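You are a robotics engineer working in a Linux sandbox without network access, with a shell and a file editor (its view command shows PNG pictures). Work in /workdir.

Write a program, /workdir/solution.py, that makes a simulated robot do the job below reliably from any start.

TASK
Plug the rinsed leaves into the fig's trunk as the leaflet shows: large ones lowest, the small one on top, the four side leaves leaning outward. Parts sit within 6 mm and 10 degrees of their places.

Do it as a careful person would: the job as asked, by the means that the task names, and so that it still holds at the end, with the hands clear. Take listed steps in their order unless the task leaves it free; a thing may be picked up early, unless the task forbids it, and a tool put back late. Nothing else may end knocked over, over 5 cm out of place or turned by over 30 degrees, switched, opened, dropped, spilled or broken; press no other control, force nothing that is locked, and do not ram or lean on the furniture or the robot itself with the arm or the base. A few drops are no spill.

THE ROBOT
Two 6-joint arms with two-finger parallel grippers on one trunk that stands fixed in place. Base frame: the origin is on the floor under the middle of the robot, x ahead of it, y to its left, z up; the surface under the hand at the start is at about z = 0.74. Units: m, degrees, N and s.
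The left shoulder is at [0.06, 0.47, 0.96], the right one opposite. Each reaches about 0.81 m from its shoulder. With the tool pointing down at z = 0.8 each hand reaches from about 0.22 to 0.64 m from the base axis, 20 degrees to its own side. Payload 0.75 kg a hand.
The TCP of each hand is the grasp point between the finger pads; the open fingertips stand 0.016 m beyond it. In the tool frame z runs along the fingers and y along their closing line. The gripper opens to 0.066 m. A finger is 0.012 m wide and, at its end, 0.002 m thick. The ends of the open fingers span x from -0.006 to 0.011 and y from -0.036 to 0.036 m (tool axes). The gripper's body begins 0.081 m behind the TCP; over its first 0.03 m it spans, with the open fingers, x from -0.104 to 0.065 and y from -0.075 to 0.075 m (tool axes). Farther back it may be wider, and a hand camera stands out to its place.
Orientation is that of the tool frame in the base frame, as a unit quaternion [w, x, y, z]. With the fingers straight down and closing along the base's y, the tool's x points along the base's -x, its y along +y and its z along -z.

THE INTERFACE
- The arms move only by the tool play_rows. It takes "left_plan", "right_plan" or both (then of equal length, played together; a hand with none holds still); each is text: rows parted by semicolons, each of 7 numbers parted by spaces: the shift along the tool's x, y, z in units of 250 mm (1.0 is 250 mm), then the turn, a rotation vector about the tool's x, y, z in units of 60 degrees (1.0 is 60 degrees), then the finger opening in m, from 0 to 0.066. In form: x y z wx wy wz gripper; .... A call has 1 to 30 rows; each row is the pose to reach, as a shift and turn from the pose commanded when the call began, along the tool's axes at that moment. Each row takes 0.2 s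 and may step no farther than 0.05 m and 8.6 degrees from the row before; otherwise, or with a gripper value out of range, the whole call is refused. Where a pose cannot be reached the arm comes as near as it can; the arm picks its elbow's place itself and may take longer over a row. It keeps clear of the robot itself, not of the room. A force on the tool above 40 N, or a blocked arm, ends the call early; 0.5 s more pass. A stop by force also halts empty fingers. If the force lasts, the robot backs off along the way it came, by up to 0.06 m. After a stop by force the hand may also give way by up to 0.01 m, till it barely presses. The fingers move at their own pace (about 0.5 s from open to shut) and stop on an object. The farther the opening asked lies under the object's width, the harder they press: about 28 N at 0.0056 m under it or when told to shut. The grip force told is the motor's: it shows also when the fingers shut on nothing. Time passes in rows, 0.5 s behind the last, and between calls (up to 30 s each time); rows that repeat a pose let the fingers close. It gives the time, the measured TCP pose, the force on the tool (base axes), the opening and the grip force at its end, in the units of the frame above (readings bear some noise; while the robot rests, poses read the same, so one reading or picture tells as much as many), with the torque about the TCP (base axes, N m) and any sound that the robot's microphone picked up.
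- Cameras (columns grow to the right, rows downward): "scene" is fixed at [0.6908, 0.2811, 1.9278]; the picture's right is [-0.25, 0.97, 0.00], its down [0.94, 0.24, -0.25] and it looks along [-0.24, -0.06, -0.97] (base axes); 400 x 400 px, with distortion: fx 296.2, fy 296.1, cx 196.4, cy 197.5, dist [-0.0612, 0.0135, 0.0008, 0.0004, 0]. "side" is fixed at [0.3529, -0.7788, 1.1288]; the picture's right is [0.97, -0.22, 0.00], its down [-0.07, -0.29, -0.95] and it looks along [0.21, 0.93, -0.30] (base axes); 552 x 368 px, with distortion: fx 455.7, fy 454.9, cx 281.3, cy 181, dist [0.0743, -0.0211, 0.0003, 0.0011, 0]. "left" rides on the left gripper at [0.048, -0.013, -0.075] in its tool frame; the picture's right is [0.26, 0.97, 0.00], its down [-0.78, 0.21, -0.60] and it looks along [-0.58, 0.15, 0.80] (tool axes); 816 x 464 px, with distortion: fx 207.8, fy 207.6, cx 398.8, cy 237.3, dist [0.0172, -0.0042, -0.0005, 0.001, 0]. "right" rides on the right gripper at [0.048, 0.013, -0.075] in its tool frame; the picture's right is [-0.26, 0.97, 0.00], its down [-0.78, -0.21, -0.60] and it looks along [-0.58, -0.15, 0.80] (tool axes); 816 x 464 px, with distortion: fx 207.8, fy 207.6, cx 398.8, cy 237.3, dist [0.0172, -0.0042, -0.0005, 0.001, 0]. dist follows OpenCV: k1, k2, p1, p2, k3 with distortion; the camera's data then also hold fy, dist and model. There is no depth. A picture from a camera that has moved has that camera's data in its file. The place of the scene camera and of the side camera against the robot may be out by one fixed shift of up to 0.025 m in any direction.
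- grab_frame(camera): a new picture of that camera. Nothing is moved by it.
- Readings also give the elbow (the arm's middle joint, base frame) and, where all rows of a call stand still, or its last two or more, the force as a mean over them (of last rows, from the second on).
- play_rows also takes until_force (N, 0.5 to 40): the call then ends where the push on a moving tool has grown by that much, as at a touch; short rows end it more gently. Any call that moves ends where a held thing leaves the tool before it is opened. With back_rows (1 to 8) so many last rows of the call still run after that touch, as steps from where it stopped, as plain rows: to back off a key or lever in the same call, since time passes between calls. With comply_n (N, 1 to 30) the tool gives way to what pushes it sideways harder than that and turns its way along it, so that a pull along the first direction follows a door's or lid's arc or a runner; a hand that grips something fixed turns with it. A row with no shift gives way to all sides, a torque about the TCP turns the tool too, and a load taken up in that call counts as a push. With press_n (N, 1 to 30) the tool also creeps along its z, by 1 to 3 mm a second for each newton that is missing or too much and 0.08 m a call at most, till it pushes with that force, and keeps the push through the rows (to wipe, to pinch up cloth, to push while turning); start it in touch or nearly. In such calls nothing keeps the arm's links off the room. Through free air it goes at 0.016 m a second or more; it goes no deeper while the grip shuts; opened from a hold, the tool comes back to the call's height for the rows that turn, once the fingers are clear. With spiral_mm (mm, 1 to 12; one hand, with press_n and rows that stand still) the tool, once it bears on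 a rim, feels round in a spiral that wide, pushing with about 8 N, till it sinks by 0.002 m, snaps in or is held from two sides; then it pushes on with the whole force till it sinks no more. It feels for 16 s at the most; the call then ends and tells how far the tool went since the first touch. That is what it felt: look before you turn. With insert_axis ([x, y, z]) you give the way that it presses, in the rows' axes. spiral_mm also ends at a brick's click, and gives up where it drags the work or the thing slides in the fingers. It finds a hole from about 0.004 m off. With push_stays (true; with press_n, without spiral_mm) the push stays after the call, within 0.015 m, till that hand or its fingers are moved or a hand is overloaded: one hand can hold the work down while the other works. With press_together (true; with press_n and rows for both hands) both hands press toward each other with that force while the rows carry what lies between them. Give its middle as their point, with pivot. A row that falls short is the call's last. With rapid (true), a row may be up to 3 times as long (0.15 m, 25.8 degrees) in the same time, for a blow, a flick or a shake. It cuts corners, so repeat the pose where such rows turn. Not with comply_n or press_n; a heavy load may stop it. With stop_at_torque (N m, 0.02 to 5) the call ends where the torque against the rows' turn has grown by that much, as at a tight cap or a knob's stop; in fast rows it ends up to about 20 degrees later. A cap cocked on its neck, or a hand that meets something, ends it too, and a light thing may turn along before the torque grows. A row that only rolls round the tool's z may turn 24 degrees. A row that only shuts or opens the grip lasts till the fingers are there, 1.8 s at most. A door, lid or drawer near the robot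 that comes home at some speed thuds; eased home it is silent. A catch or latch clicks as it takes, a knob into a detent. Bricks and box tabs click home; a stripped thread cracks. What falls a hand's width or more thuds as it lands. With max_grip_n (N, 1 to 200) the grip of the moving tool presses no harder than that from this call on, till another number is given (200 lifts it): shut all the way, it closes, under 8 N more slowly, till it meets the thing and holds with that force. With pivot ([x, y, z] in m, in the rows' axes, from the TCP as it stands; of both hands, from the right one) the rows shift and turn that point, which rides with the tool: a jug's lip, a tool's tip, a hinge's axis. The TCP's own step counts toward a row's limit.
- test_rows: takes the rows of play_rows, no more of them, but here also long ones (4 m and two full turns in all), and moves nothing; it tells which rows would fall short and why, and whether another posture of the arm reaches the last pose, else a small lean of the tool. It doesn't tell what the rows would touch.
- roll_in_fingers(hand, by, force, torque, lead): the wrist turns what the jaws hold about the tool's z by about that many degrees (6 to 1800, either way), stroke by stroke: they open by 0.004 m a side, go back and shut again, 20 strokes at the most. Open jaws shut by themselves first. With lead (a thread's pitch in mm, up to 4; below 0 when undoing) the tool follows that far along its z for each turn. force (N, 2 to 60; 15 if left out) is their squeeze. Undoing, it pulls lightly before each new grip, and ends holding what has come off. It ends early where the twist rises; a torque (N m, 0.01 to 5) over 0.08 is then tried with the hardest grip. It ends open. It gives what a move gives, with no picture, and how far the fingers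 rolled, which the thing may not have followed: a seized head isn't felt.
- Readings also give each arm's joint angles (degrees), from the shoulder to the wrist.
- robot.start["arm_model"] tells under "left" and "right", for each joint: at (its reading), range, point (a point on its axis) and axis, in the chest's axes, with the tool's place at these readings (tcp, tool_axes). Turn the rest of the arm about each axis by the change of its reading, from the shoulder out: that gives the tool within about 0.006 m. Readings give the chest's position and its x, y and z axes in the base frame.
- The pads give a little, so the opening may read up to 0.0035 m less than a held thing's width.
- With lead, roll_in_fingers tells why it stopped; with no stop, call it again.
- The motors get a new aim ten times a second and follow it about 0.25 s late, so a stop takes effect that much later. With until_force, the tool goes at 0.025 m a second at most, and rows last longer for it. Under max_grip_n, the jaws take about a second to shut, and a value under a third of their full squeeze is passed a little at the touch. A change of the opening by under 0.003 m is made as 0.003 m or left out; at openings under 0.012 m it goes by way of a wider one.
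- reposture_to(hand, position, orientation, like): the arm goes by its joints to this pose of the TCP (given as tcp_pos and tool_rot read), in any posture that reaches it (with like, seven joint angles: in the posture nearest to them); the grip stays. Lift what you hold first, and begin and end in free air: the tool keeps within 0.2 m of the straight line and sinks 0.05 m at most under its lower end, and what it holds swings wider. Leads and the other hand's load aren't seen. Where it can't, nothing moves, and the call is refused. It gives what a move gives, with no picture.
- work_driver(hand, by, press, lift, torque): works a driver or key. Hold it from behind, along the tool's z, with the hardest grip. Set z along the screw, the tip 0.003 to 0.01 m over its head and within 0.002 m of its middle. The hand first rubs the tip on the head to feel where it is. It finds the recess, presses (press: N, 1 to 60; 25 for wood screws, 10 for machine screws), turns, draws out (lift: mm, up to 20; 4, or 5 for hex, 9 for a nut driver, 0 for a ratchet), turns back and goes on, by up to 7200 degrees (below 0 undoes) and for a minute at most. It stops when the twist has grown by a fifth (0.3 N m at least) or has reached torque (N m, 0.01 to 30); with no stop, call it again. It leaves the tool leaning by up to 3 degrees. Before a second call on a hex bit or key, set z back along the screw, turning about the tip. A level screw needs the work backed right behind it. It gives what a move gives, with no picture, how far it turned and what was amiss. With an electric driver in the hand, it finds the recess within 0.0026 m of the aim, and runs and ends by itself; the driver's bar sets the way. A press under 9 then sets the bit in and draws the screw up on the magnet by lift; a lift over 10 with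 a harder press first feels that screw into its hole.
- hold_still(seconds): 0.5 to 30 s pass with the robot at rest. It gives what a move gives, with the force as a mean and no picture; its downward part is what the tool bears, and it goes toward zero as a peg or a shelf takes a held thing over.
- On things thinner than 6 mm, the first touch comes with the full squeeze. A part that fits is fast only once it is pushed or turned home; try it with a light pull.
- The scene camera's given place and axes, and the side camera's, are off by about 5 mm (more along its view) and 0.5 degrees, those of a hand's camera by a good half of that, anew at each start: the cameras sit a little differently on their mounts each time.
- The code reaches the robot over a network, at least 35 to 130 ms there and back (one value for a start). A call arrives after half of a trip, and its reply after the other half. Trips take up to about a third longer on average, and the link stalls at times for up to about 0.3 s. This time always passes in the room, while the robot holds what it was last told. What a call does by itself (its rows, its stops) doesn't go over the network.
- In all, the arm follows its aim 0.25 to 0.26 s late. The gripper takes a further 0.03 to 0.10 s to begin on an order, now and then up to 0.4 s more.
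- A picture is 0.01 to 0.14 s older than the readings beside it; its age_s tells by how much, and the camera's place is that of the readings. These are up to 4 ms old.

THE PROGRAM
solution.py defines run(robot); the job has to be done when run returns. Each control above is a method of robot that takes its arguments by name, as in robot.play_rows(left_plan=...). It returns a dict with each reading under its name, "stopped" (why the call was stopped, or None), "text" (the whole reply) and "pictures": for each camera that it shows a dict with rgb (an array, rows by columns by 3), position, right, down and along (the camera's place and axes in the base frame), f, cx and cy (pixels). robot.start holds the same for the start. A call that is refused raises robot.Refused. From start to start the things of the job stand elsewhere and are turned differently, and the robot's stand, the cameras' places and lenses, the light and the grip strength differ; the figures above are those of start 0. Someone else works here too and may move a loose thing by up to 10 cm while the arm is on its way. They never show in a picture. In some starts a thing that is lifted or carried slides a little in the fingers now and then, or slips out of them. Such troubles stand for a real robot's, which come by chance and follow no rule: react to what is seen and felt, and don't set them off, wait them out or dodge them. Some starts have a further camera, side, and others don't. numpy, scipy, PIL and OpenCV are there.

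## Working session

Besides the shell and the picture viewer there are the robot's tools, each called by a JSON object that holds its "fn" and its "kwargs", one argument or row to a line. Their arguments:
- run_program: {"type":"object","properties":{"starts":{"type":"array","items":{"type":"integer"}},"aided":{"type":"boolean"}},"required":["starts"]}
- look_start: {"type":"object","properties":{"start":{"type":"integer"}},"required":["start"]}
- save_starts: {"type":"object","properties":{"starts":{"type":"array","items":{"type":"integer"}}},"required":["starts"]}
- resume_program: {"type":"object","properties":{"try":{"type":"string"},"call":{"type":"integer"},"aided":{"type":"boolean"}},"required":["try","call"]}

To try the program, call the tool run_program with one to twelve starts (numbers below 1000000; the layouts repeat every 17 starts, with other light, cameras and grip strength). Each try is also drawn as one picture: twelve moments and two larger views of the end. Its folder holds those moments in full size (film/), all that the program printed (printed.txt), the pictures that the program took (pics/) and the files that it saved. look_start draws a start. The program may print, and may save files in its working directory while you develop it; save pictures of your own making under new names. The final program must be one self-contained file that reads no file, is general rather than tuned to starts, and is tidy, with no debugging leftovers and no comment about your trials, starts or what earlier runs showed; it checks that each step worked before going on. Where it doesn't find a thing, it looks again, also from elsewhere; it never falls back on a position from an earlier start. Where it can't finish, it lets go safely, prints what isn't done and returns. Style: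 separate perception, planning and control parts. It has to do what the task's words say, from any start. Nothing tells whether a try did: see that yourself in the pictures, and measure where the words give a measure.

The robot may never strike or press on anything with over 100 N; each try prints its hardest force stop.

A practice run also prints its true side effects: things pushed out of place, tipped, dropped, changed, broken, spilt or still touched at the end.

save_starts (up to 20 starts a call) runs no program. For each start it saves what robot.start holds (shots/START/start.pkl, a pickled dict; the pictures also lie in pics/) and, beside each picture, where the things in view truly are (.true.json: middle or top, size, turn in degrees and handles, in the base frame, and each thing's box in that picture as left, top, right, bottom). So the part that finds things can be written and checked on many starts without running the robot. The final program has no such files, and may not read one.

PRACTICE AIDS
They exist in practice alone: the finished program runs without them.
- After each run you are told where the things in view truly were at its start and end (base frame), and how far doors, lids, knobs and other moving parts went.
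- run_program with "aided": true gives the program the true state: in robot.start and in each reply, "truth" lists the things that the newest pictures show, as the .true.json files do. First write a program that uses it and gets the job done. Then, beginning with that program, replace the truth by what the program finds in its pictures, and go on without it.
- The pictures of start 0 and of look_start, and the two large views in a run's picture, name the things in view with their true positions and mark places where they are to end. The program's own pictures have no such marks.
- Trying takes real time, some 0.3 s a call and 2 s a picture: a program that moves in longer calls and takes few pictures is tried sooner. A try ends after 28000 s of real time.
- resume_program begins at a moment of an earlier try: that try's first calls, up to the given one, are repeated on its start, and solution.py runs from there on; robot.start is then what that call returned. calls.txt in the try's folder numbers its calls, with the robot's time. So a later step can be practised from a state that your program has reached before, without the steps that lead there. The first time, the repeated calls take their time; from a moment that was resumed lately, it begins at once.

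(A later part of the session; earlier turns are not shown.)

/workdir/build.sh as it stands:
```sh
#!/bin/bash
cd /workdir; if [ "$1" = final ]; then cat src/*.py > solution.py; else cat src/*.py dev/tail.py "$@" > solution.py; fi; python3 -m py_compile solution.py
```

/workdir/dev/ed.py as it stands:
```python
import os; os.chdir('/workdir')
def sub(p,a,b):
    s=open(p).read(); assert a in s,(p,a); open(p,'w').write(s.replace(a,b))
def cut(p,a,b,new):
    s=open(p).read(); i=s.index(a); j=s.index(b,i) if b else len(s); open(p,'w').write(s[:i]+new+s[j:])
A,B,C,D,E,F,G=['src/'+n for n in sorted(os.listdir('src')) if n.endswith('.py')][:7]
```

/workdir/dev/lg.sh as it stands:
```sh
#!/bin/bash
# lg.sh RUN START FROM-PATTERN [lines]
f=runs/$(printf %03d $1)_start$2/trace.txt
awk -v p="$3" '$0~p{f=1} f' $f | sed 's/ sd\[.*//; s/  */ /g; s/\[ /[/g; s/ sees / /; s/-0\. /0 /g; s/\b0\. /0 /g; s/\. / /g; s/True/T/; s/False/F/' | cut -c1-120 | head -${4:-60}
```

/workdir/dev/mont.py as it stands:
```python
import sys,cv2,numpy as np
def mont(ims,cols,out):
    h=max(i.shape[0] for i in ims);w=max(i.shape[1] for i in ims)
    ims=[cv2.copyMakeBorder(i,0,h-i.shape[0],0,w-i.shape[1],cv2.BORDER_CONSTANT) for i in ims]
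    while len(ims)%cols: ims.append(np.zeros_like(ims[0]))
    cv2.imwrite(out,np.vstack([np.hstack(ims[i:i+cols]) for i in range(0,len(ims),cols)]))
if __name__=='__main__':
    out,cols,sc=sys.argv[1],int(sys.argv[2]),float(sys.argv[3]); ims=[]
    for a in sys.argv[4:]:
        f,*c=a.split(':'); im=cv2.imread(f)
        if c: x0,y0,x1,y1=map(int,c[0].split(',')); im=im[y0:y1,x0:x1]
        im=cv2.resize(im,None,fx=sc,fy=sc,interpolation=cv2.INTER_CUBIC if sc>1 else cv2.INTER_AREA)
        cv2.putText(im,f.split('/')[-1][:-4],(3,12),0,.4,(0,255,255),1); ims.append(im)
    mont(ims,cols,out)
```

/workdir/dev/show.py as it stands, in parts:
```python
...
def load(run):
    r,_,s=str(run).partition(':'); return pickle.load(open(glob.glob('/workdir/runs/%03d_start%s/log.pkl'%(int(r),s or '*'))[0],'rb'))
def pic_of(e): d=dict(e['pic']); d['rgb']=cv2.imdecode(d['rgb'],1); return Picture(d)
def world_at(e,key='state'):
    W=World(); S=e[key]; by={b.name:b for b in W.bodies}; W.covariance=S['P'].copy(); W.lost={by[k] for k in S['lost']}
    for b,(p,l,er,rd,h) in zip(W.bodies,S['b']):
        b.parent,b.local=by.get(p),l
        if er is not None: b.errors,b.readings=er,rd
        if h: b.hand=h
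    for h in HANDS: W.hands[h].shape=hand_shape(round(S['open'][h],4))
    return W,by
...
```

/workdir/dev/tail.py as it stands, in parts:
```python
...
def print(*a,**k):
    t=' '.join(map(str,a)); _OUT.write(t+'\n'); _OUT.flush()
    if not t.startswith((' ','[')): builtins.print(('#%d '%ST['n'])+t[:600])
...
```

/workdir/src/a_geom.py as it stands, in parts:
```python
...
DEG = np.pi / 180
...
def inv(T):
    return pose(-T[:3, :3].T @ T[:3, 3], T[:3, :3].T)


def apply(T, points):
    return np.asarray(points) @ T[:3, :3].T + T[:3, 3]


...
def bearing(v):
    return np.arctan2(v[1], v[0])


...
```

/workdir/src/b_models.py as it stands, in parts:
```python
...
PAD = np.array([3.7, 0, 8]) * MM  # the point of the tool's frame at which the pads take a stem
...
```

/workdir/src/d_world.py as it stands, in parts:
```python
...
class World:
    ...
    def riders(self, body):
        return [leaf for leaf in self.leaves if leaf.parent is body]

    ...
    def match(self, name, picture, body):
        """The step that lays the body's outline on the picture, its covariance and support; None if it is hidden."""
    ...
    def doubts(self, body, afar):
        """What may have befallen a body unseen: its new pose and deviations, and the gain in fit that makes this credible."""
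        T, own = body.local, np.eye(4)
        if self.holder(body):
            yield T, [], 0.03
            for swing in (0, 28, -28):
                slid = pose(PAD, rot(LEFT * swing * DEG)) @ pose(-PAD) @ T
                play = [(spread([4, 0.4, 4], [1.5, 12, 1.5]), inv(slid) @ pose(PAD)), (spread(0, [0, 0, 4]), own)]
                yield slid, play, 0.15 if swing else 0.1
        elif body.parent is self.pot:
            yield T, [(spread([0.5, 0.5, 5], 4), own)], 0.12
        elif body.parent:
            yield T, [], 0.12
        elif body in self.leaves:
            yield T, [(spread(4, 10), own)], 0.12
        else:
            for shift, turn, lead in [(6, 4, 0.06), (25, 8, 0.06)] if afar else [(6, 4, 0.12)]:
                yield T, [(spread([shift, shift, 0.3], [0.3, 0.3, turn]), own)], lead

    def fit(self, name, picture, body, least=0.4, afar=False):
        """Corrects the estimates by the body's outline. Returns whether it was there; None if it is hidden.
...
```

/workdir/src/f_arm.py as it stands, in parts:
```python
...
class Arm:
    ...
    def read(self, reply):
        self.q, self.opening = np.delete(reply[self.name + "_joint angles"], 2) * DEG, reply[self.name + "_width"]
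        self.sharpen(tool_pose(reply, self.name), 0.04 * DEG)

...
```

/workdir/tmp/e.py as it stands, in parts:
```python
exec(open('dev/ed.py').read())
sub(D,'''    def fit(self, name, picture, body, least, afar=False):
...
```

{"fn": "run_program", "kwargs": {
  "starts": [48,49,50,51,52,53,54,55,56,57,58,59]
}}

```text
start 48: the program ran to its end; ended at 759 s after 498 calls; force stops 0; side effects: none; picture: runs/030_start48/film.png
truly, at the start (base frame, m): potted fig trunk middle [0.613, -0.089, 0.829], turned -113.0 degrees; medium fig leaf middle [0.455, 0.26, 0.8], turned 25.0 degrees; small fig leaf middle [0.479, 0.155, 0.801], turned 25.0 degrees; large fig leaf middle [0.563, 0.078, 0.795], turned 25.0 degrees; large fig leaf middle [0.604, -0.287, 0.795], turned -25.0 degrees; medium fig leaf middle [0.541, -0.373, 0.8], turned -25.0 degrees; drying block middle [0.466, 0.149, 0.751], turned -65.0 degrees
truly, at the end (base frame, m): potted fig trunk middle [0.59, -0.085, 0.829], turned -122.0 degrees; medium fig leaf middle [0.534, -0.051, 0.923], turned 148.0 degrees; small fig leaf middle [0.577, -0.078, 0.957], turned 148.0 degrees; large fig leaf middle [0.543, -0.158, 0.891], turned -122.0 degrees; large fig leaf middle [0.635, -0.011, 0.891], turned 58.0 degrees; medium fig leaf middle [0.646, -0.119, 0.923], turned -32.0 degrees; drying block middle [0.466, 0.149, 0.751], turned -65.0 degrees; drying block middle [0.528, -0.311, 0.751], turned -114.0 degrees
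#222 undone [] back True [20.  8.] END calls 498 pics 222 t 758.5 real 1494 cpu 98

start 49: the program ran to its end; ended at 833 s after 555 calls; force stops 0; side effects: none; picture: runs/030_start49/film.png
truly, at the start (base frame, m): potted fig trunk middle [0.614, -0.071, 0.829], turned -116.0 degrees; medium fig leaf middle [0.447, 0.284, 0.8], turned 23.0 degrees; small fig leaf middle [0.466, 0.178, 0.801], turned 23.0 degrees; large fig leaf middle [0.547, 0.098, 0.795], turned 23.0 degrees; large fig leaf middle [0.585, -0.223, 0.795], turned -29.0 degrees; medium fig leaf middle [0.517, -0.305, 0.8], turned -29.0 degrees; drying block middle [0.509, -0.241, 0.751], turned -119.0 degrees
truly, at the end (base frame, m): potted fig trunk middle [0.609, -0.059, 0.829], turned -114.0 degrees; medium fig leaf middle [0.548, -0.034, 0.923], turned 156.0 degrees; small fig leaf middle [0.595, -0.053, 0.957], turned 156.0 degrees; large fig leaf middle [0.642, 0.02, 0.891], turned 66.0 degrees; large fig leaf middle [0.573, -0.138, 0.891], turned -114.0 degrees; medium fig leaf middle [0.669, -0.084, 0.923], turned -24.0 degrees; drying block middle [0.453, 0.171, 0.751], turned -67.0 degrees; drying block middle [0.51, -0.239, 0.751], turned -119.0 degrees
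#231 undone [] back True [14.  1.] END calls 555 pics 231 t 832.6 real 1581 cpu 102

start 50: the program ran to its end; ended at 795 s after 523 calls; force stops 0; side effects: none; picture: runs/030_start50/film.png
truly, at the start (base frame, m): potted fig trunk middle [0.597, -0.082, 0.829], turned -116.0 degrees; medium fig leaf middle [0.489, 0.326, 0.8], turned -25.0 degrees; small fig leaf middle [0.423, 0.241, 0.801], turned -25.0 degrees; large fig leaf middle [0.419, 0.127, 0.795], turned -25.0 degrees; large fig leaf middle [0.543, -0.305, 0.795], turned 32.0 degrees; medium fig leaf middle [0.582, -0.405, 0.8], turned 32.0 degrees; drying block middle [0.522, -0.381, 0.751], turned -58.0 degrees; drying block middle [0.41, 0.247, 0.751], turned -115.0 degrees
truly, at the end (base frame, m): potted fig trunk middle [0.576, -0.07, 0.829], turned -128.0 degrees; medium fig leaf middle [0.524, -0.029, 0.923], turned 142.0 degrees; small fig leaf middle [0.564, -0.061, 0.957], turned 142.0 degrees; large fig leaf middle [0.628, -0.001, 0.891], turned 52.0 degrees; large fig leaf middle [0.524, -0.139, 0.891], turned -128.0 degrees; medium fig leaf middle [0.626, -0.112, 0.923], turned -38.0 degrees; drying block middle [0.41, 0.246, 0.751], turned -115.0 degrees
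#239 undone [] back True [31. 10.] END calls 523 pics 239 t 794.6 real 1561 cpu 106

start 51: the program ran to its end; ended at 730 s after 469 calls; force stops 0; side effects: none; picture: runs/030_start51/film.png
truly, at the start (base frame, m): potted fig trunk middle [0.593, -0.051, 0.829], turned -85.0 degrees; medium fig leaf middle [0.523, 0.287, 0.8], turned 10.0 degrees; small fig leaf middle [0.518, 0.18, 0.801], turned 10.0 degrees; large fig leaf middle [0.579, 0.084, 0.795], turned 10.0 degrees; large fig leaf middle [0.521, -0.213, 0.795], turned 1.0 degrees; medium fig leaf middle [0.501, -0.318, 0.8], turned 1.0 degrees; drying block middle [0.463, -0.266, 0.751], turned -89.0 degrees; drying block middle [0.504, 0.177, 0.751], turned -80.0 degrees
truly, at the end (base frame, m): potted fig trunk middle [0.59, -0.052, 0.829], turned -84.0 degrees; medium fig leaf middle [0.655, -0.047, 0.923], turned 6.0 degrees; small fig leaf middle [0.604, -0.052, 0.957], turned 6.0 degrees; large fig leaf middle [0.579, 0.034, 0.891], turned 96.0 degrees; large fig leaf middle [0.598, -0.137, 0.891], turned -84.0 degrees; medium fig leaf middle [0.524, -0.057, 0.923], turned -174.0 degrees; drying block middle [0.463, -0.266, 0.751], turned -90.0 degrees; drying block middle [0.503, 0.179, 0.751], turned -80.0 degrees
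#209 undone [] back True [8. 0.] END calls 469 pics 209 t 729.6 real 1420 cpu 89

start 52: the program ran to its end; ended at 896 s after 575 calls; force stops 0; side effects: none; picture: runs/030_start52/film.png
truly, at the start (base frame, m): potted fig trunk middle [0.585, -0.07, 0.829], turned -76.0 degrees; medium fig leaf middle [0.498, 0.267, 0.8], turned 18.0 degrees; small fig leaf middle [0.508, 0.16, 0.801], turned 18.0 degrees; large fig leaf middle [0.582, 0.073, 0.795], turned 18.0 degrees; large fig leaf middle [0.479, -0.225, 0.795], turned 20.0 degrees; medium fig leaf middle [0.494, -0.331, 0.8], turned 20.0 degrees; drying block middle [0.442, -0.294, 0.751], turned -70.0 degrees; drying block middle [0.494, 0.156, 0.751], turned -72.0 degrees
truly, at the end (base frame, m): potted fig trunk middle [0.574, -0.087, 0.829], turned -76.0 degrees; medium fig leaf middle [0.638, -0.071, 0.923], turned 14.0 degrees; small fig leaf middle [0.588, -0.085, 0.957], turned 14.0 degrees; large fig leaf middle [0.552, -0.003, 0.891], turned 104.0 degrees; large fig leaf middle [0.594, -0.171, 0.891], turned -76.0 degrees; medium fig leaf middle [0.51, -0.102, 0.923], turned -166.0 degrees; drying block middle [0.442, -0.294, 0.751], turned -71.0 degrees; drying block middle [0.495, 0.157, 0.751], turned -72.0 degrees
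#63 Trying again: the right arm was stopped: stopped in row 6 (right hand): the held thing left the tool; the commanded pose is now the measured one.
#237 undone [] back True [10.  1.] END calls 575 pics 237 t 896.2 real 1670 cpu 105

start 53: the program ran to its end; ended at 828 s after 564 calls; force stops 0; side effects: none; picture: runs/030_start53/film.png
truly, at the start (base frame, m): potted fig trunk middle [0.595, -0.037, 0.829], turned -77.0 degrees; medium fig leaf middle [0.443, 0.304, 0.8], turned 9.0 degrees; small fig leaf middle [0.437, 0.197, 0.801], turned 9.0 degrees; large fig leaf middle [0.498, 0.1, 0.795], turned 9.0 degrees; large fig leaf middle [0.482, -0.195, 0.795], turned 19.0 degrees; medium fig leaf middle [0.496, -0.301, 0.8], turned 19.0 degrees; drying block middle [0.423, 0.194, 0.751], turned -81.0 degrees; drying block middle [0.444, -0.264, 0.751], turned -71.0 degrees
truly, at the end (base frame, m): potted fig trunk middle [0.593, -0.046, 0.829], turned -77.0 degrees; medium fig leaf middle [0.657, -0.033, 0.923], turned 13.0 degrees; small fig leaf middle [0.607, -0.044, 0.957], turned 13.0 degrees; large fig leaf middle [0.571, 0.037, 0.891], turned 103.0 degrees; large fig leaf middle [0.614, -0.13, 0.891], turned -77.0 degrees; medium fig leaf middle [0.529, -0.061, 0.923], turned -167.0 degrees; drying block middle [0.444, -0.264, 0.751], turned -71.0 degrees; drying block middle [0.423, 0.195, 0.751], turned -81.0 degrees
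#241 undone [] back True [9. 0.] END calls 564 pics 241 t 827.6 real 1581 cpu 100

start 54: the program ran to its end; ended at 1059 s after 660 calls; force stops 0; side effects: none; picture: runs/030_start54/film.png
truly, at the start (base frame, m): potted fig trunk middle [0.611, -0.035, 0.829], turned -116.0 degrees; medium fig leaf middle [0.594, 0.341, 0.8], turned -31.0 degrees; small fig leaf middle [0.52, 0.262, 0.801], turned -31.0 degrees; large fig leaf middle [0.503, 0.15, 0.795], turned -31.0 degrees; large fig leaf middle [0.571, -0.225, 0.795], turned 24.0 degrees; medium fig leaf middle [0.596, -0.329, 0.8], turned 24.0 degrees
truly, at the end (base frame, m): potted fig trunk middle [0.588, -0.024, 0.829], turned -116.0 degrees; medium fig leaf middle [0.529, 0.003, 0.923], turned 154.0 degrees; small fig leaf middle [0.575, -0.018, 0.957], turned 154.0 degrees; large fig leaf middle [0.624, 0.054, 0.891], turned 64.0 degrees; large fig leaf middle [0.551, -0.102, 0.891], turned -116.0 degrees; medium fig leaf middle [0.646, -0.055, 0.923], turned -26.0 degrees; drying block middle [0.507, 0.27, 0.751], turned -121.0 degrees; drying block middle [0.539, -0.297, 0.751], turned -65.0 degrees
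#49 Trying again: the grip on the large leaf of the long block no longer serves.
#170 Trying again: the medium leaf of the short block is not where it was expected.
#173 Trying again: the medium leaf of the short block is not where it was expected.
#176 Trying again: the medium leaf of the short block is not where it was expected.
#179 Trying again: the medium leaf of the short block is not where it was expected.
#281 undone [] back True [28.  1.] END calls 660 pics 281 t 1059.4 real 1871 cpu 134

start 55: the program ran to its end; ended at 1024 s after 657 calls; force stops 0; side effects: none; picture: runs/030_start55/film.png
truly, at the start (base frame, m): potted fig trunk middle [0.605, -0.067, 0.829], turned -124.0 degrees; medium fig leaf middle [0.534, 0.294, 0.8], turned -10.0 degrees; small fig leaf middle [0.494, 0.194, 0.801], turned -10.0 degrees; large fig leaf middle [0.52, 0.083, 0.795], turned -10.0 degrees; large fig leaf middle [0.564, -0.269, 0.795], turned -28.0 degrees; medium fig leaf middle [0.496, -0.352, 0.8], turned -28.0 degrees; drying block middle [0.488, -0.288, 0.751], turned -118.0 degrees
truly, at the end (base frame, m): potted fig trunk middle [0.58, -0.053, 0.829], turned -108.0 degrees; medium fig leaf middle [0.517, -0.034, 0.923], turned 162.0 degrees; small fig leaf middle [0.566, -0.049, 0.957], turned 162.0 degrees; large fig leaf middle [0.606, 0.03, 0.891], turned 72.0 degrees; large fig leaf middle [0.553, -0.135, 0.891], turned -108.0 degrees; medium fig leaf middle [0.643, -0.073, 0.923], turned -18.0 degrees; drying block middle [0.479, 0.196, 0.751], turned -99.0 degrees; drying block middle [0.488, -0.289, 0.751], turned -118.0 degrees
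#279 Trying again: there is no free way for the right arm.
#285 undone [] back True [30. 14.] END calls 657 pics 285 t 1023.9 real 1877 cpu 150

start 56: the program ran to its end; ended at 781 s after 501 calls; force stops 0; side effects: none; picture: runs/030_start56/film.png
truly, at the start (base frame, m): potted fig trunk middle [0.622, -0.096, 0.829], turned -90.0 degrees; medium fig leaf middle [0.449, 0.302, 0.8], turned 16.0 degrees; small fig leaf middle [0.456, 0.195, 0.801], turned 16.0 degrees; large fig leaf middle [0.527, 0.106, 0.795], turned 16.0 degrees; large fig leaf middle [0.495, -0.252, 0.795], turned -1.0 degrees; medium fig leaf middle [0.472, -0.357, 0.8], turned -1.0 degrees; drying block middle [0.442, 0.191, 0.751], turned -74.0 degrees; drying block middle [0.436, -0.304, 0.751], turned -91.0 degrees
truly, at the end (base frame, m): potted fig trunk middle [0.625, -0.1, 0.829], turned -89.0 degrees; medium fig leaf middle [0.69, -0.101, 0.923], turned 1.0 degrees; small fig leaf middle [0.639, -0.102, 0.957], turned 1.0 degrees; large fig leaf middle [0.622, -0.014, 0.891], turned 91.0 degrees; large fig leaf middle [0.628, -0.187, 0.891], turned -89.0 degrees; medium fig leaf middle [0.559, -0.101, 0.923], turned -179.0 degrees; drying block middle [0.442, 0.191, 0.751], turned -74.0 degrees; drying block middle [0.435, -0.304, 0.751], turned -91.0 degrees
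#218 undone [] back True [9. 0.] END calls 501 pics 218 t 781.0 real 1484 cpu 98

start 57: the program ran to its end; ended at 858 s after 577 calls; force stops 0; side effects: none; picture: runs/030_start57/film.png
truly, at the start (base frame, m): potted fig trunk middle [0.582, -0.028, 0.829], turned -66.0 degrees; medium fig leaf middle [0.513, 0.351, 0.8], turned 18.0 degrees; small fig leaf middle [0.524, 0.244, 0.801], turned 18.0 degrees; large fig leaf middle [0.598, 0.158, 0.795], turned 18.0 degrees; large fig leaf middle [0.546, -0.189, 0.795], turned -27.0 degrees; medium fig leaf middle [0.479, -0.273, 0.8], turned -27.0 degrees; drying block middle [0.51, 0.24, 0.751], turned -72.0 degrees; drying block middle [0.47, -0.209, 0.751], turned -117.0 degrees
truly, at the end (base frame, m): potted fig trunk middle [0.59, -0.031, 0.829], turned -65.0 degrees; medium fig leaf middle [0.65, -0.005, 0.923], turned 25.0 degrees; small fig leaf middle [0.604, -0.027, 0.957], turned 25.0 degrees; large fig leaf middle [0.552, 0.046, 0.891], turned 115.0 degrees; large fig leaf middle [0.628, -0.109, 0.891], turned -65.0 degrees; medium fig leaf middle [0.531, -0.06, 0.923], turned -155.0 degrees; drying block middle [0.469, -0.211, 0.751], turned -117.0 degrees; drying block middle [0.511, 0.242, 0.751], turned -72.0 degrees
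#123 Trying again: the right arm was stopped: stopped in row 15 (right hand): the held thing left the tool; the commanded pose is now the measured one.
#249 undone [] back True [7. 1.] END calls 577 pics 249 t 857.8 real 1661 cpu 112

start 58: the program ran to its end; ended at 860 s after 561 calls; force stops 0; side effects: none; picture: runs/030_start58/film.png
truly, at the start (base frame, m): potted fig trunk middle [0.606, -0.098, 0.829], turned -114.0 degrees; medium fig leaf middle [0.52, 0.344, 0.8], turned 21.0 degrees; small fig leaf middle [0.536, 0.238, 0.801], turned 21.0 degrees; large fig leaf middle [0.615, 0.156, 0.795], turned 21.0 degrees; large fig leaf middle [0.58, -0.29, 0.795], turned -31.0 degrees; medium fig leaf middle [0.509, -0.37, 0.8], turned -31.0 degrees; drying block middle [0.503, -0.305, 0.751], turned -121.0 degrees
truly, at the end (base frame, m): potted fig trunk middle [0.592, -0.075, 0.829], turned -122.0 degrees; medium fig leaf middle [0.535, -0.042, 0.923], turned 148.0 degrees; small fig leaf middle [0.579, -0.067, 0.957], turned 148.0 degrees; large fig leaf middle [0.635, 0.0, 0.891], turned 58.0 degrees; large fig leaf middle [0.545, -0.147, 0.891], turned -122.0 degrees; medium fig leaf middle [0.649, -0.107, 0.923], turned -32.0 degrees; drying block middle [0.502, -0.307, 0.751], turned -120.0 degrees; drying block middle [0.52, 0.235, 0.751], turned -69.0 degrees
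#248 undone [] back True [23.  8.] END calls 561 pics 248 t 860.0 real 1682 cpu 110

start 59: the program ran to its end; ended at 786 s after 543 calls; force stops 0; side effects: none; picture: runs/030_start59/film.png
truly, at the start (base frame, m): potted fig trunk middle [0.62, -0.049, 0.829], turned -123.0 degrees; medium fig leaf middle [0.431, 0.319, 0.8], turned 5.0 degrees; small fig leaf middle [0.417, 0.212, 0.801], turned 5.0 degrees; large fig leaf middle [0.471, 0.112, 0.795], turned 5.0 degrees; large fig leaf middle [0.545, -0.227, 0.795], turned -26.0 degrees; medium fig leaf middle [0.48, -0.312, 0.8], turned -26.0 degrees; drying block middle [0.403, 0.211, 0.751], turned -85.0 degrees; drying block middle [0.47, -0.248, 0.751], turned -116.0 degrees
truly, at the end (base frame, m): potted fig trunk middle [0.596, -0.034, 0.829], turned -123.0 degrees; medium fig leaf middle [0.54, 0.001, 0.923], turned 147.0 degrees; small fig leaf middle [0.583, -0.026, 0.957], turned 147.0 degrees; large fig leaf middle [0.64, 0.04, 0.891], turned 57.0 degrees; large fig leaf middle [0.55, -0.107, 0.891], turned -123.0 degrees; medium fig leaf middle [0.65, -0.069, 0.923], turned -33.0 degrees; drying block middle [0.403, 0.211, 0.751], turned -85.0 degrees; drying block middle [0.469, -0.249, 0.751], turned -116.0 degrees
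#246 undone [] back True [32.  1.] END calls 543 pics 246 t 786.4 real 1531 cpu 109
```

View /workdir/runs/030_start55/film.png

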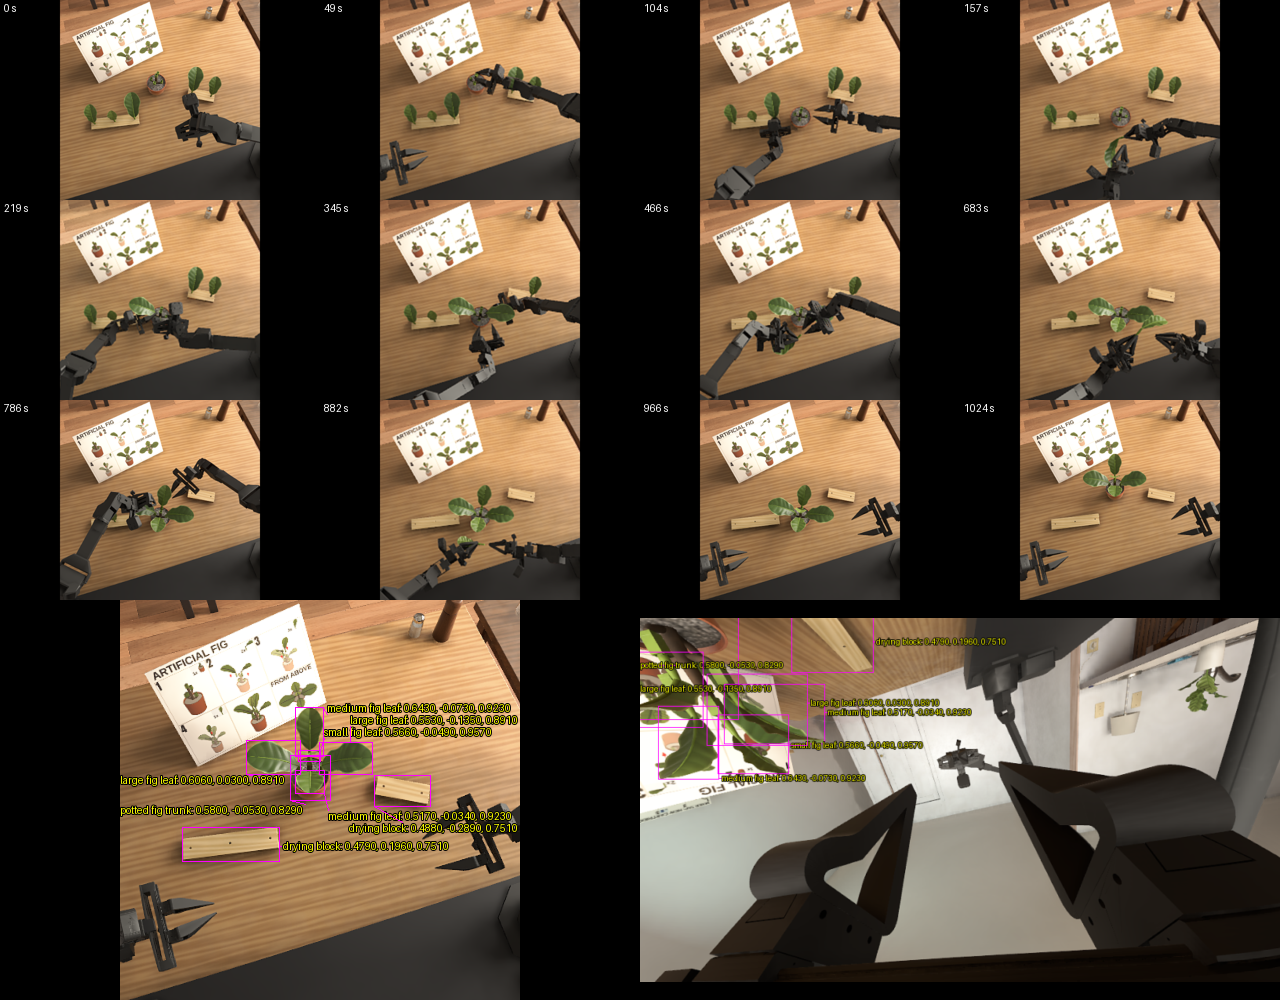

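```bash
cd /workdir; grep -n '#4[4-9] \|#5[0-2] \|held' runs/030_start54/trace.txt | head -40 | cut -c1-150; echo ....; dev/lg.sh 30 54 '#165 ' 130 | grep -v 'rest \|withdraw'
```

```text
102:    held az -4 pitch 23 roll 0 pad [ 0.7 -0.1 14.3]
108:    held az -4 pitch 24 roll 0 pad [ 0.5 -0.2 14.3]
114:    held az -4 pitch 23 roll 0 pad [ 0.4 -0.2 14.3]
120:    held az -4 pitch 24 roll 0 pad [ 0.3 -0.1 14.3]
130:    held az 48 pitch -90 roll -0 pad [ -0.3   0.  -11.5]
140:    held az 47 pitch -89 roll -1 pad [ -0.5  -0.  -11.1]
147:    held az 47 pitch -89 roll -1 pad [ -0.6  -0.1 -10.9]
153:    held az 42 pitch -89 roll -1 pad [ -0.6  -0.1 -10.7]
155:   #44 l sees large leaf : True n79 s0.93 WIDE(0.89) m0 [-0.5 -0.4  0.2  0.  -0.   0.1]
156:   #44 l sees right hand: True n61 s0.95 m1 [-0.3 -0.2  0.4  0.   0.2  0.1]
157:   #45 r sees large leaf : True n124 s0.93 m0 [ 0.   0.1  0.  -0.  -0.  -0.1]
158:   #45 r sees left hand: True n171 s0.42 m2 [ 0.   0.5  0.1 -0.2  0.1 -0.3]
159:    held az 37 pitch -89 roll -1 pad [ -0.7  -0.2 -10.6]
165:   #46 l sees large leaf : True n81 s0.96 m1 [-1.3 -0.6  0.5  1.  -0.3 -0. ]
166:   #46 l sees right hand: None
167:   #47 r sees large leaf : True n109 s0.88 m0 [ 1.  -0.3 -0.5 -0.5  0.6  0.8]
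168:   #47 r sees left hand: False n155 s0.21 m1 [ 0.6 -0.2 -0.6 -0.2 -0.2  0.1]
169:    held az -150 pitch -0 roll 0 pad [ 0.3  0.5 15.9]
172:   #48 l sees pot: True n342 s0.94 m1 [-5.3  3.7 -0.4  1.4 -0.7  0.4]
173:   #49 l sees large leaf : True n78 s0.83 WIDE(0.39) m5 [  7.5   4.7  -2.    7.4 -10.2  -4.9]
185:   #50 s sees pot: True n77 s0.65 m1 [-1.3  2.3  1.5  0.   0.  -0.2]
186:   #50 s sees long block: True n193 s0.76 m0 [ 0.1 -0.2 -0.4 -0.  -0.   0.1]
187:   #50 s sees short block: True n113 s0.92 m1 [-0.3 -0.1  0.5 -0.1  0.2 -0.2]
193:   #51 r sees pot: True n311 s0.96 m1 [  0.3 -11.3   5.3  -1.6  -0.8   0.6]
195:   #52 r sees pot: True n289 s0.93 m0 [ 0.5  0.5 -0.5  0.  -0.1  0. ]
286:    held az -1 pitch 25 roll -1 pad [ 1.4 -0.1 15. ]
292:    held az -1 pitch 25 roll -1 pad [ 1.5 -0.1 15. ]
298:    held az -1 pitch 25 roll -1 pad [ 1.6 -0.1 15. ]
304:    held az -1 pitch 25 roll -1 pad [ 1.5 -0.1 15. ]
310:    held az -1 pitch 25 roll -0 pad [ 1.5 -0.1 14.9]
316:    held az -1 pitch 25 roll -0 pad [ 1.5 -0.1 14.9]
326:    held az -6 pitch -88 roll 0 pad [ -0.9   0.1 -11.4]
335:    held az -6 pitch -88 roll 0 pad [ -0.7   0.1 -11.6]
341:    held az -9 pitch -88 roll 0 pad [ -0.7   0.1 -11.4]
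348:    held az -11 pitch -88 roll 0 pad [ -0.7   0.1 -11.4]
354:    held az -12 pitch -88 roll 0 pad [ -0.7   0.1 -11.5]
360:    held az -13 pitch -88 roll 1 pad [ -0.7   0.1 -11.5]
370:    held az 135 pitch -0 roll -1 pad [ 0.6 -0.5 14.7]
437:    held az -6 pitch 16 roll -1 pad [ 6.  -0.7 13. ]
443:    held az -6 pitch 16 roll -1 pad [ 6.5 -0.7 12.9]
....
 #165 r short block: T n282 s0.92 m1 [0.2 0.5 0 0 0.1 0.1]
 glide r [0.5 -0.8 0 0.1] F [-4 -1 3.]
 #166 r short block: T n265 s0.94 m1 [0 0.7 0 0 -0.1 -0.2]
 settle [1.1 -0.8 0.2 0.4] x1 [0 -0.5 -0.8 0.6]
 #167 r short block: T n266 s0.93 m0 [0.1 -0.1 0 0 0 -0.2]
 grip r 0 -> 0.007
 glide r [-0.1 0.5 -0.9 0.2] F [4 2 -6.]
 #168 r medium leaf: T n115 s1.00 m1 [0.7 -0.2 1 0.2 0.2 -0.5]
 #168 r short block: T n77 s1.00 m3 [-0.9 0.4 -0.3 0.3 -0.2 -0.3]
[c389 t618 r1206 cpu84] hand_over medium leaf of the short block
 [c389 t618 r1206 cpu85] travel right
 [c390 t624 r1214 cpu85] take left medium leaf of the short block medium leaf of the short block
 [c390 t624 r1214 cpu85] travel left
 #169 l medium leaf: F n113 s0.20 m1 [-7 -1.5 -3 0.7 -0.1 -0.7]
 #169 l right hand: T n192 s0.68 m1 [2.2 -1.3 2.3 0.4 0 0 ]
 #170 r medium leaf: F n117 s0.12 m0 [0 0 0 0 0 0.1]
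 #170 r left hand: None
Trying again: the medium leaf of the short block is not where it was expected.
[c393 t629 r1228 cpu86] recover 
[c399 t641 r1241 cpu86] survey 
 #171 s pot: T n219 s0.81 m0 [-0.1 0.3 -0.3 0.1 0.1 0 ]
 #171 s long block: T n160 s0.75 m0 [0.1 0 0.2 0 0 0 ]
 #171 s short block: T n42 s0.90 m0 [-0.1 -0.1 0.1 0 0.1 0 ]
[c400 t641 r1242 cpu87] plant medium leaf of the short block
[c400 t641 r1242 cpu87] hand_over medium leaf of the short block
 [c400 t641 r1243 cpu87] travel right
 [c401 t647 r1250 cpu87] take left medium leaf of the short block medium leaf of the short block
 [c401 t647 r1250 cpu87] travel left
 #172 l medium leaf: F n125 s0.44 m1 [-0.2 3.7 6.8 1 -3.2 0.5]
 #172 l right hand: F n174 s0.45 m1 [8.1 2.6 -8.4 0 -0.1 0.3]
 #173 r medium leaf: F n102 s0.15 m0 [0 0.1 0 0 0 0.1]
 #173 r left hand: None
Trying again: the medium leaf of the short block is not where it was expected.
[c404 t649 r1258 cpu88] recover 
[c410 t661 r1273 cpu88] survey 
 #174 s pot: T n219 s0.82 m0 [-0.1 0.3 -0.3 0.1 0.1 0 ]
 #174 s long block: T n157 s0.73 m0 [0.1 0 0.2 0 0 0 ]
 #174 s short block: T n42 s0.95 m0 [-0.1 -0.1 0.1 0 0 0 ]
[c411 t661 r1274 cpu88] plant medium leaf of the short block
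[c411 t661 r1274 cpu89] hand_over medium leaf of the short block
 [c411 t661 r1275 cpu89] travel right
 [c412 t668 r1283 cpu89] take left medium leaf of the short block medium leaf of the short block
 [c412 t668 r1283 cpu89] travel left
 #175 l medium leaf: F n119 s0.35 m15 [45.1 -36.4 16 5.3 3.6 -6.6]
 #175 l right hand: F n134 s0.37 m1 [5.7 -8.1 -6.6 -0.3 -2.9 -0.5]
 #176 r medium leaf: F n98 s0.16 m0 [0 -0.2 0 0 0 0 ]
 #176 r left hand: T n33 s1.00 m1 [3 -8.4 3.3 0 1.7 -1.3]
Trying again: the medium leaf of the short block is not where it was expected.
[c415 t671 r1292 cpu90] recover 
[c421 t684 r1307 cpu90] survey 
 #177 s pot: T n218 s0.84 m0 [-0.1 0.2 -0.4 0.1 0 0 ]
 #177 s long block: T n160 s0.73 m0 [0.1 0 0.2 0 0 0 ]
 #177 s short block: T n42 s0.95 m0 [-0.1 -0.1 0 0 0 0 ]
[c422 t684 r1308 cpu90] plant medium leaf of the short block
[c422 t684 r1308 cpu90] hand_over medium leaf of the short block
 [c422 t684 r1309 cpu91] travel right
 [c423 t691 r1317 cpu91] take left medium leaf of the short block medium leaf of the short block
 [c423 t691 r1317 cpu91] travel left
 #178 l medium leaf: F n117 s0.17 m8 [1.5 -30 -7.2 0.1 1 0.6]
 #178 l right hand: T n176 s0.57 m0 [-1.4 0.2 0.9 -1.2 0.3 0.8]
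 #179 r medium leaf: F n100 s0.20 m0 [0 -0.3 0 0 0 0 ]
 #179 r left hand: None
Trying again: the medium leaf of the short block is not where it was expected.
[c426 t694 r1326 cpu92] recover 
 !! 429 stopped in row 20 (right hand): the held thing left the tool; the commanded pose is now the measured one | t: 70
 grip r 0.016 -> 0.0159
[c433 t709 r1341 cpu92] survey 
 #180 s pot: T n220 s0.80 m0 [-0.1 0.2 -0.2 0.1 0.1 0 ]
 #180 s long block: T n161 s0.74 m0 [0.1 0 0.2 0 0 0 ]
 #180 s short block: T n42 s1.00 m0 [-0.1 0 0 0 0 0 ]
[c434 t709 r1342 cpu92] plant medium leaf of the short block
[c434 t709 r1342 cpu92] pick_up medium leaf of the short block
[c435 t709 r1343 cpu92] search medium leaf of the short block
 [c435 t709 r1343 cpu92] view right
 #182 r medium leaf: T n156 s0.84 m0 [0.6 -0.9 1.8 -2 0.4 0.2]
 [c437 t713 r1349 cpu94] take right medium leaf of the short block medium leaf of the short block
 [c437 t713 r1349 cpu94] travel right
 #183 r medium leaf: T n136 s0.87 m1 [0.1 -4.3 1.9 -2.1 1.6 -1.4]
 glide r [-1.1 -1.2 -1.9 0.7] F [0 1 2.]
 settle [-1.1 -1.2 -1.9 0.7] x1 [-0.8 0.1 -0.3 1.2]
 #184 r medium leaf: T n138 s0.91 m0 [0.3 0.1 0.7 0.2 -0.2 -0.1]
 glide r [0.1 -2.2 -2.2 0.5] F [0 0 3.]
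 settle [0.1 -2.2 -2.2 0.5] x1 [0 0 -1.1 1.1]
 #185 r medium leaf: T n146 s0.93 m0 [0 0.1 0 0 -0.2 0.1]
 glide r [-0.8 -1 -2 0.2] F [0 1 3.]
 settle [-0.8 -1 -2 0.2] x3 [-0.8 -0.4 -1.6 0.2]
 #186 r medium leaf: T n151 s0.86 m1 [0.8 -0.1 0.1 -0.2 -0.5 0 ]
 settle [-0.3 0 -1.7 0.5] x2 [0.7 0.5 0.2 1.1]
 #187 r medium leaf: T n151 s0.89 m0 [0.1 -0.2 0.1 0 -0.1 0 ]
 settle [1.2 1.1 0.4 1 ] x2 [-1 -0.4 -0.1 0.5]
 #188 r medium leaf: T n150 s0.92 m0 [-0.1 0.1 0 -0.1 -0.1 0 ]
 grip r 0 -> 0.0073
 glide r [0.1 -1 -2.3 0.5] F [0 0 -4.]
 #189 r medium leaf: T n109 s0.86 m0 [-0.9 -0.7 0.1 -0.1 0.2 1.3]
 held az 163 pitch -15 roll -0 pad [0.9 -0.3 15 ]
[c460 t752 r1391 cpu96] survey 
 #190 s pot: T n209 s0.80 m0 [0 0.2 -0.2 0.1 0.1 0 ]
 #190 s long block: T n159 s0.75 m0 [0.1 0 0.2 0 0 0 ]
```

```bash
cd /workdir && cat dev/full.py; python3 dev/full.py 30:54 168,169,170,173,176,179 .8
```

```text
exec(open('/workdir/dev/show.py').read().split("if __name__")[0])
L={e['n']:e for e in load(sys.argv[1])['log']}; s=float(sys.argv[3]) if len(sys.argv)>3 else .85
ims=[draw(pic_of(L[n]),[(f[4],(255,0,255) if r else (255,255,0)) for _,r,f,_ in L[n]['fits'] if f],None,s,.7) for n in map(int,sys.argv[2].split(','))]
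mont(ims,max(1,1400//max(i.shape[1] for i in ims)),'/workdir/tmp/a.png')
```

View /workdir/tmp/a.png

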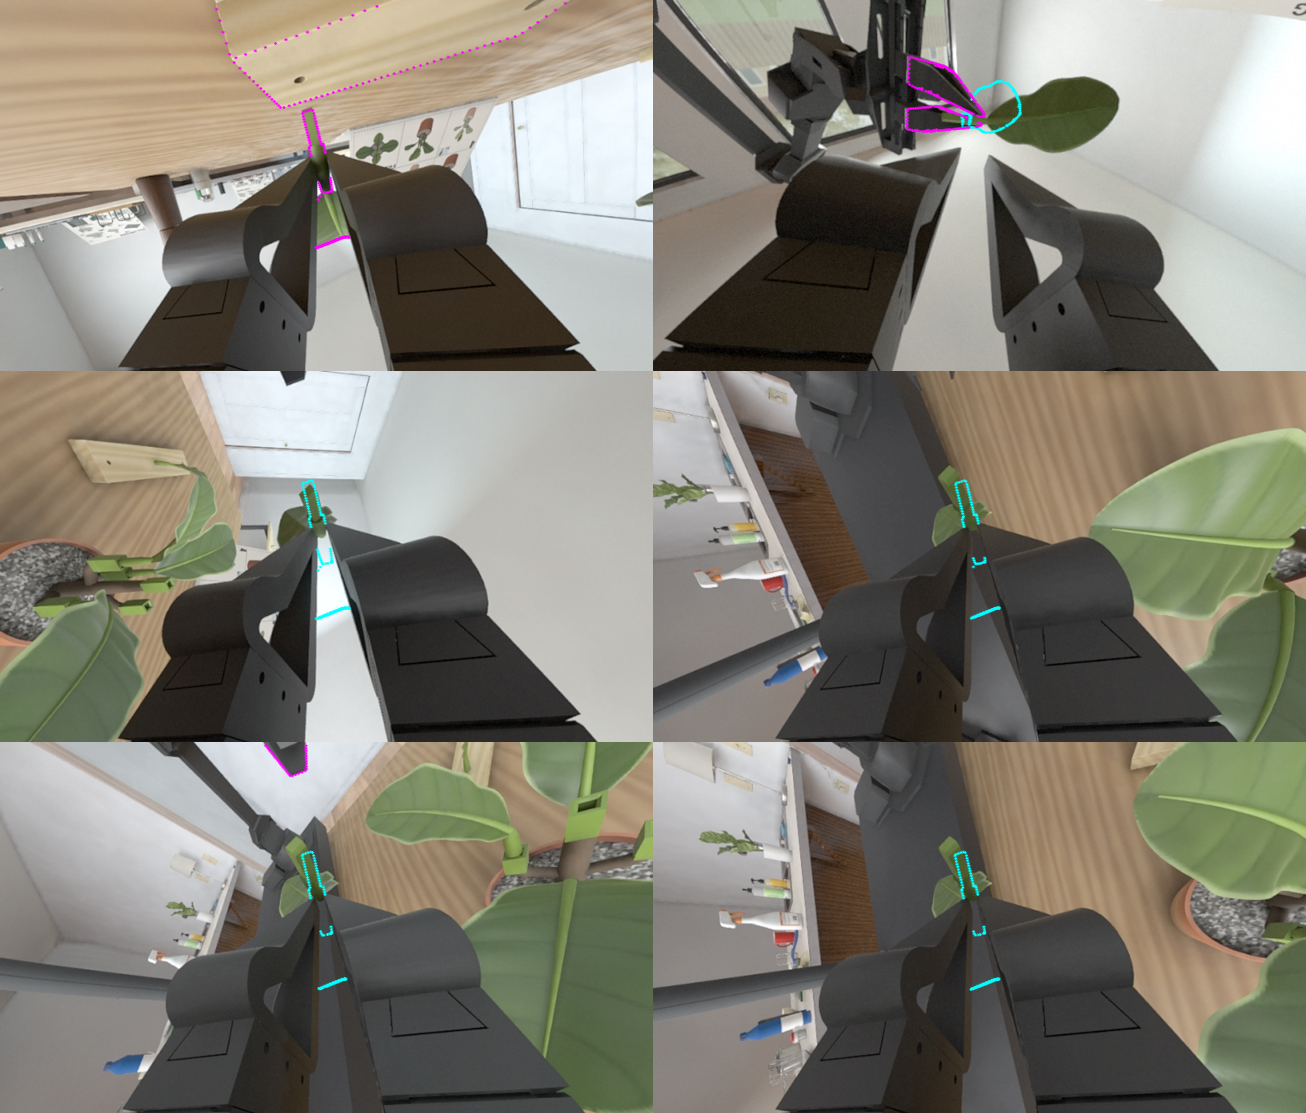

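```bash
cd /workdir && cat dev/show.py; dev/lg.sh 30 55 '#27[7-9] ' 70 | grep -v 'rest \|withdraw'
```

```text
"""show.py RUN n[,n..] [scale] [half]: overlay of the logged fits"""
exec(open('/workdir/dev/off.py').read())
def load(run):
    r,_,s=str(run).partition(':'); return pickle.load(open(glob.glob('/workdir/runs/%03d_start%s/log.pkl'%(int(r),s or '*'))[0],'rb'))
def pic_of(e): d=dict(e['pic']); d['rgb']=cv2.imdecode(d['rgb'],1); return Picture(d)
def world_at(e,key='state'):
    W=World(); S=e[key]; by={b.name:b for b in W.bodies}; W.covariance=S['P'].copy(); W.lost={by[k] for k in S['lost']}
    for b,(p,l,er,rd,h) in zip(W.bodies,S['b']):
        b.parent,b.local=by.get(p),l
        if er is not None: b.errors,b.readings=er,rd
        if h: b.hand=h
    for h in HANDS: W.hands[h].shape=hand_shape(round(S['open'][h],4))
    return W,by
if __name__=='__main__' and sys.argv[0].endswith('show.py'):
    L={e['n']:e for e in load(sys.argv[1])['log']}; s=float(sys.argv[3]) if len(sys.argv)>3 else 1.5; hw=int(sys.argv[4]) if len(sys.argv)>4 else 150; ims=[]
    for n in map(int,sys.argv[2].split(',')):
        e=L[n]; p=pic_of(e); sets=[(f[4],(255,0,255) if r else (255,255,0)) for _,r,f,_ in e['fits'] if f]
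        if e['name']=='scene': crop=None
        else: crop=(405-hw,max(0,130-hw),405+hw,max(0,130-hw)+int(hw*1.7))
        im=draw(p,sets,None,s,.8) if crop is None else draw(p,sets,None,s,.8)[int(crop[1]*s):int(crop[3]*s),int(crop[0]*s):int(crop[2]*s)]
        cv2.putText(im,f"{n} {e['name']}",(3,14),0,.5,(0,255,255),1); ims.append(im)
    mont(ims,max(1,1400//max(i.shape[1] for i in ims)),'/workdir/tmp/a.png')
 #277 r pot: T n150 s0.91 m0 [-0.2 0.1 0 0.1 0 -0.2]
 #277 r small leaf : T n57 s0.88 m1 [0.4 0 -0.4 -0.4 0.5 -0.8]
[c628 t940 r1792 cpu133] survey 
 #278 s pot: T n369 s0.75 m2 [0.7 0.2 0.1 0.1 0.1 -0.2]
 #278 s long block: F n110 s0.49 m0 [-0.1 -0.1 0.2 0 0 0 ]
 #278 s short block: None
 #279 s long block: T n127 s0.71 m0 [-0.2 -0.2 0.4 0 0 0 ]
[c633 t953 r1803 cpu134] put_pot_back 
[c633 t953 r1803 cpu134] push_pot right
 [c633 t953 r1803 cpu134] travel right
Trying again: there is no free way for the right arm.
[c633 t953 r1812 cpu142] recover 
[c637 t966 r1820 cpu142] survey 
 #280 s pot: T n422 s0.75 m0 [0 0.2 0.1 0 0 -0.1]
 #280 s long block: T n127 s0.71 m0 [-0.2 -0.2 0.4 0 0 0 ]
 #280 s short block: T n81 s0.96 m0 [-0.1 -0.1 0.1 0 0 0 ]
[c638 t966 r1821 cpu143] put_pot_back 
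[c638 t966 r1821 cpu143] push_pot right
 [c638 t966 r1821 cpu143] travel right
 #281 r pot: T n251 s0.91 m1 [2.2 -2.3 -0.5 -1.2 0.6 -0.4]
 glide r [0.9 1.7 0.5 0.4] F [-2 -3 2.]
 #282 r pot: T n286 s0.85 m0 [-0.3 -0.3 -0.7 0.1 0.2 0 ]
 glide r [-0.8 0.8 1.2 0.3] F [-3 -6 2.]
 glide r [-9.6 10.1 -1.1 1.2] F [-5 -2 1.]
 glide r [-0.3 0.5 -3.8 0.2] F [4 8 -6.]
 #283 r pot: T n215 s0.83 m2 [0.2 2.1 0.5 0 0.2 10.1]
[c649 t1005 r1860 cpu147] survey 
 #284 s pot: T n474 s0.75 m1 [0.8 -0.1 0.2 0 0 0.6]
 #284 s long block: T n132 s0.73 m0 [-0.1 -0.2 0.4 0 0 0 ]
 #284 s short block: T n81 s0.89 m0 [0 -0.1 0.1 0 0 0 ]
 #285 s large leaf : T n72 s0.83 m1 [-0.2 0.3 -0.2 0 0 0.4]
 #285 s large leaf : T n66 s0.97 m0 [0 -0.1 0 -0.1 0.1 -0.1]
 #285 s medium leaf: T n60 s0.87 m0 [0 0 0.1 0 0 0 ]
 #285 s medium leaf: T n61 s0.92 m0 [0.1 0.1 0.2 0 0.2 -0.2]
 #285 s small leaf : T n129 s0.55 m0 [-0.1 0 0.1 -0.1 -0.2 0.2]
[c653 t1020 r1875 cpu150] inspect 
[c653 t1020 r1875 cpu150] leave 
[c653 t1020 r1875 cpu150] recover 
undone [] back T [30 14.] END calls 657 pics 285 t 1023.9 real 1877 cpu 150
```

```bash
cd /workdir && python3 - <<'EOF'
exec(open('dev/ed.py').read())
sub(D,"""            for swing in (0, 28, -28):
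""","""            for swing in (0, 28, -28, 56, -56, 84, -84):
""")
sub(D,"yield slid, play, 0.15 if swing else 0.1","yield slid, play, 0.1 + (swing / 125) ** 2")
EOF
./build.sh; cat dev/off.py; cat > tmp/s1.py <<'EOF'
exec(open('/workdir/dev/show.py').read().split("if __name__")[0])
L={e['n']:e for e in load('30:54')['log']}
import time
for ns in ((169,170),(170,169),(172,173),(175,176),(178,179)):
    W,by=world_at(L[min(ns)]); leaf=W.riders(W.hands['right'])[0]
    for n in ns:
        t=time.time(); r=W.fit(L[n]['name'],pic_of(L[n]),leaf,.5,True); G=inv(leaf.local)
        print(n,L[n]['name'],r,'az %.0f pitch %.0f roll %.0f pad'%(bearing(G[:3,2])/DEG,-np.arcsin(G[2,2])/DEG,np.arcsin(G[2,1])/DEG),np.round(apply(G,PAD)*1e3,1),round(time.time()-t,1), W.match(L[n]['name'],pic_of(L[n]),leaf)[2])
EOF
python3 tmp/s1.py
```

```text
import sys,pickle,json,time,glob,types
import os
sys.path.insert(0,'/workdir/dev')
for f in sorted(glob.glob('/workdir/src/[a-z]_*.py')): exec(compile(open(f).read(),f,'exec'))
np.set_printoptions(precision=2,suppress=True,linewidth=200)
from mont import mont
def draw(pic,sets,crop=None,s=2,gamma=1):
    im=cv2.resize((255*(pic.image[...,::-1]/255)**gamma).astype('uint8'),None,fx=s,fy=s,interpolation=cv2.INTER_CUBIC)
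    for U,col in sets:
        for u in U:
            if abs(u).max()<3000: cv2.circle(im,tuple((((u+.5)*s-.5)*16).astype(int)),12,col,-1,cv2.LINE_AA,4)
    if crop is not None: x0,y0,x1,y1=[max(0,int(v)) for v in crop]; im=im[int(y0*s):int(y1*s),int(x0*s):int(x1*s)]
    return im
def start(n): return pickle.load(open(f'/workdir/shots/{n}/start.pkl','rb'))
def truth(n): 
    d={}
    for f in glob.glob(f'/workdir/shots/{n}/pics/*.true.json'):
        for t in json.load(open(f))['things']: d[(t['name'],tuple(t['centre']))]=t
    return list(d.values())
def world_of(n):
    import os
    st=start(n); W=World(); f=f'/workdir/tmp/w{n}.pkl'
    for h in HANDS: W.note_arm(h,np.delete(st[h+'_joint angles'],2)*DEG,st[h+'_width'])
    if not os.path.exists(f):
        pic=Picture(st['pictures']['scene']); W.place(W.cameras['scene'],None,pic.pose,spread(15,.6))
        for b in [W.pot]+W.blocks: W.seek('scene',pic,b,[.5,0],[.25,.48])
        d=[t for t in truth(n) if t['name'].startswith('pot')][0]['centre']-W.pot.pose[:3,3]; d[2]=0
        pickle.dump([upright([*(b.pose[:3,3]+d)[:2],TABLE],heading(b.pose)) for b in [W.pot]+W.blocks],open(f,'wb'))
    for b,T in zip([W.pot]+W.blocks,pickle.load(open(f,'rb'))): W.place(b,None,T,spread(1,1))
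    W.lost=set()
    for h in HANDS:
        W.note_arm(h,W.hands[h].joints(rest_pose(h)),.05); W.place(W.cameras[h],W.hands[h],pose([.048,.013 if h=='right' else -.013,-.075]),spread(1,1))
    for l in W.leaves: l.hand='left' if l.pose[1,3]>W.pot.pose[1,3] else 'right'
    return W
def ap(G): z=G[:3,2]; return (round(bearing(z)/DEG),round(-np.arcsin(z[2])/DEG))
U6=np.repeat([1e3,1/DEG],3); np.set_printoptions(precision=2,suppress=True,linewidth=200)
169 left False az 1 pitch 25 roll 0 pad [-0.8 -0.  12.8] 0.5 0.19665271966527195
170 right False az 1 pitch 25 roll 0 pad [-0.8 -0.  12.8] 0.4 0.13265306122448978
170 right False az 1 pitch 25 roll 0 pad [-0.8 -0.  12.8] 0.5 0.13265306122448978
169 left False az 1 pitch 25 roll 0 pad [-0.8 -0.  12.8] 0.5 0.17408906882591094
172 left True az 156 pitch 88 roll 1 pad [ 2.   0.1 11.5] 0.4 0.7243589743589739
173 right False az 156 pitch 88 roll 1 pad [ 2.   0.1 11.5] 0.4 0.31343283582089554
175 left False az 1 pitch 25 roll 0 pad [-0.8 -0.  12.8] 0.5 0.28776978417266186
176 right False az 1 pitch 25 roll 0 pad [-0.8 -0.  12.8] 0.4 0.12840466926070038
178 left False az 1 pitch 25 roll 0 pad [-0.8 -0.  12.8] 0.5 0.22932330827067668
179 right False az 1 pitch 25 roll 0 pad [-0.8 -0.  12.8] 0.4 0.22619047619047616
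```

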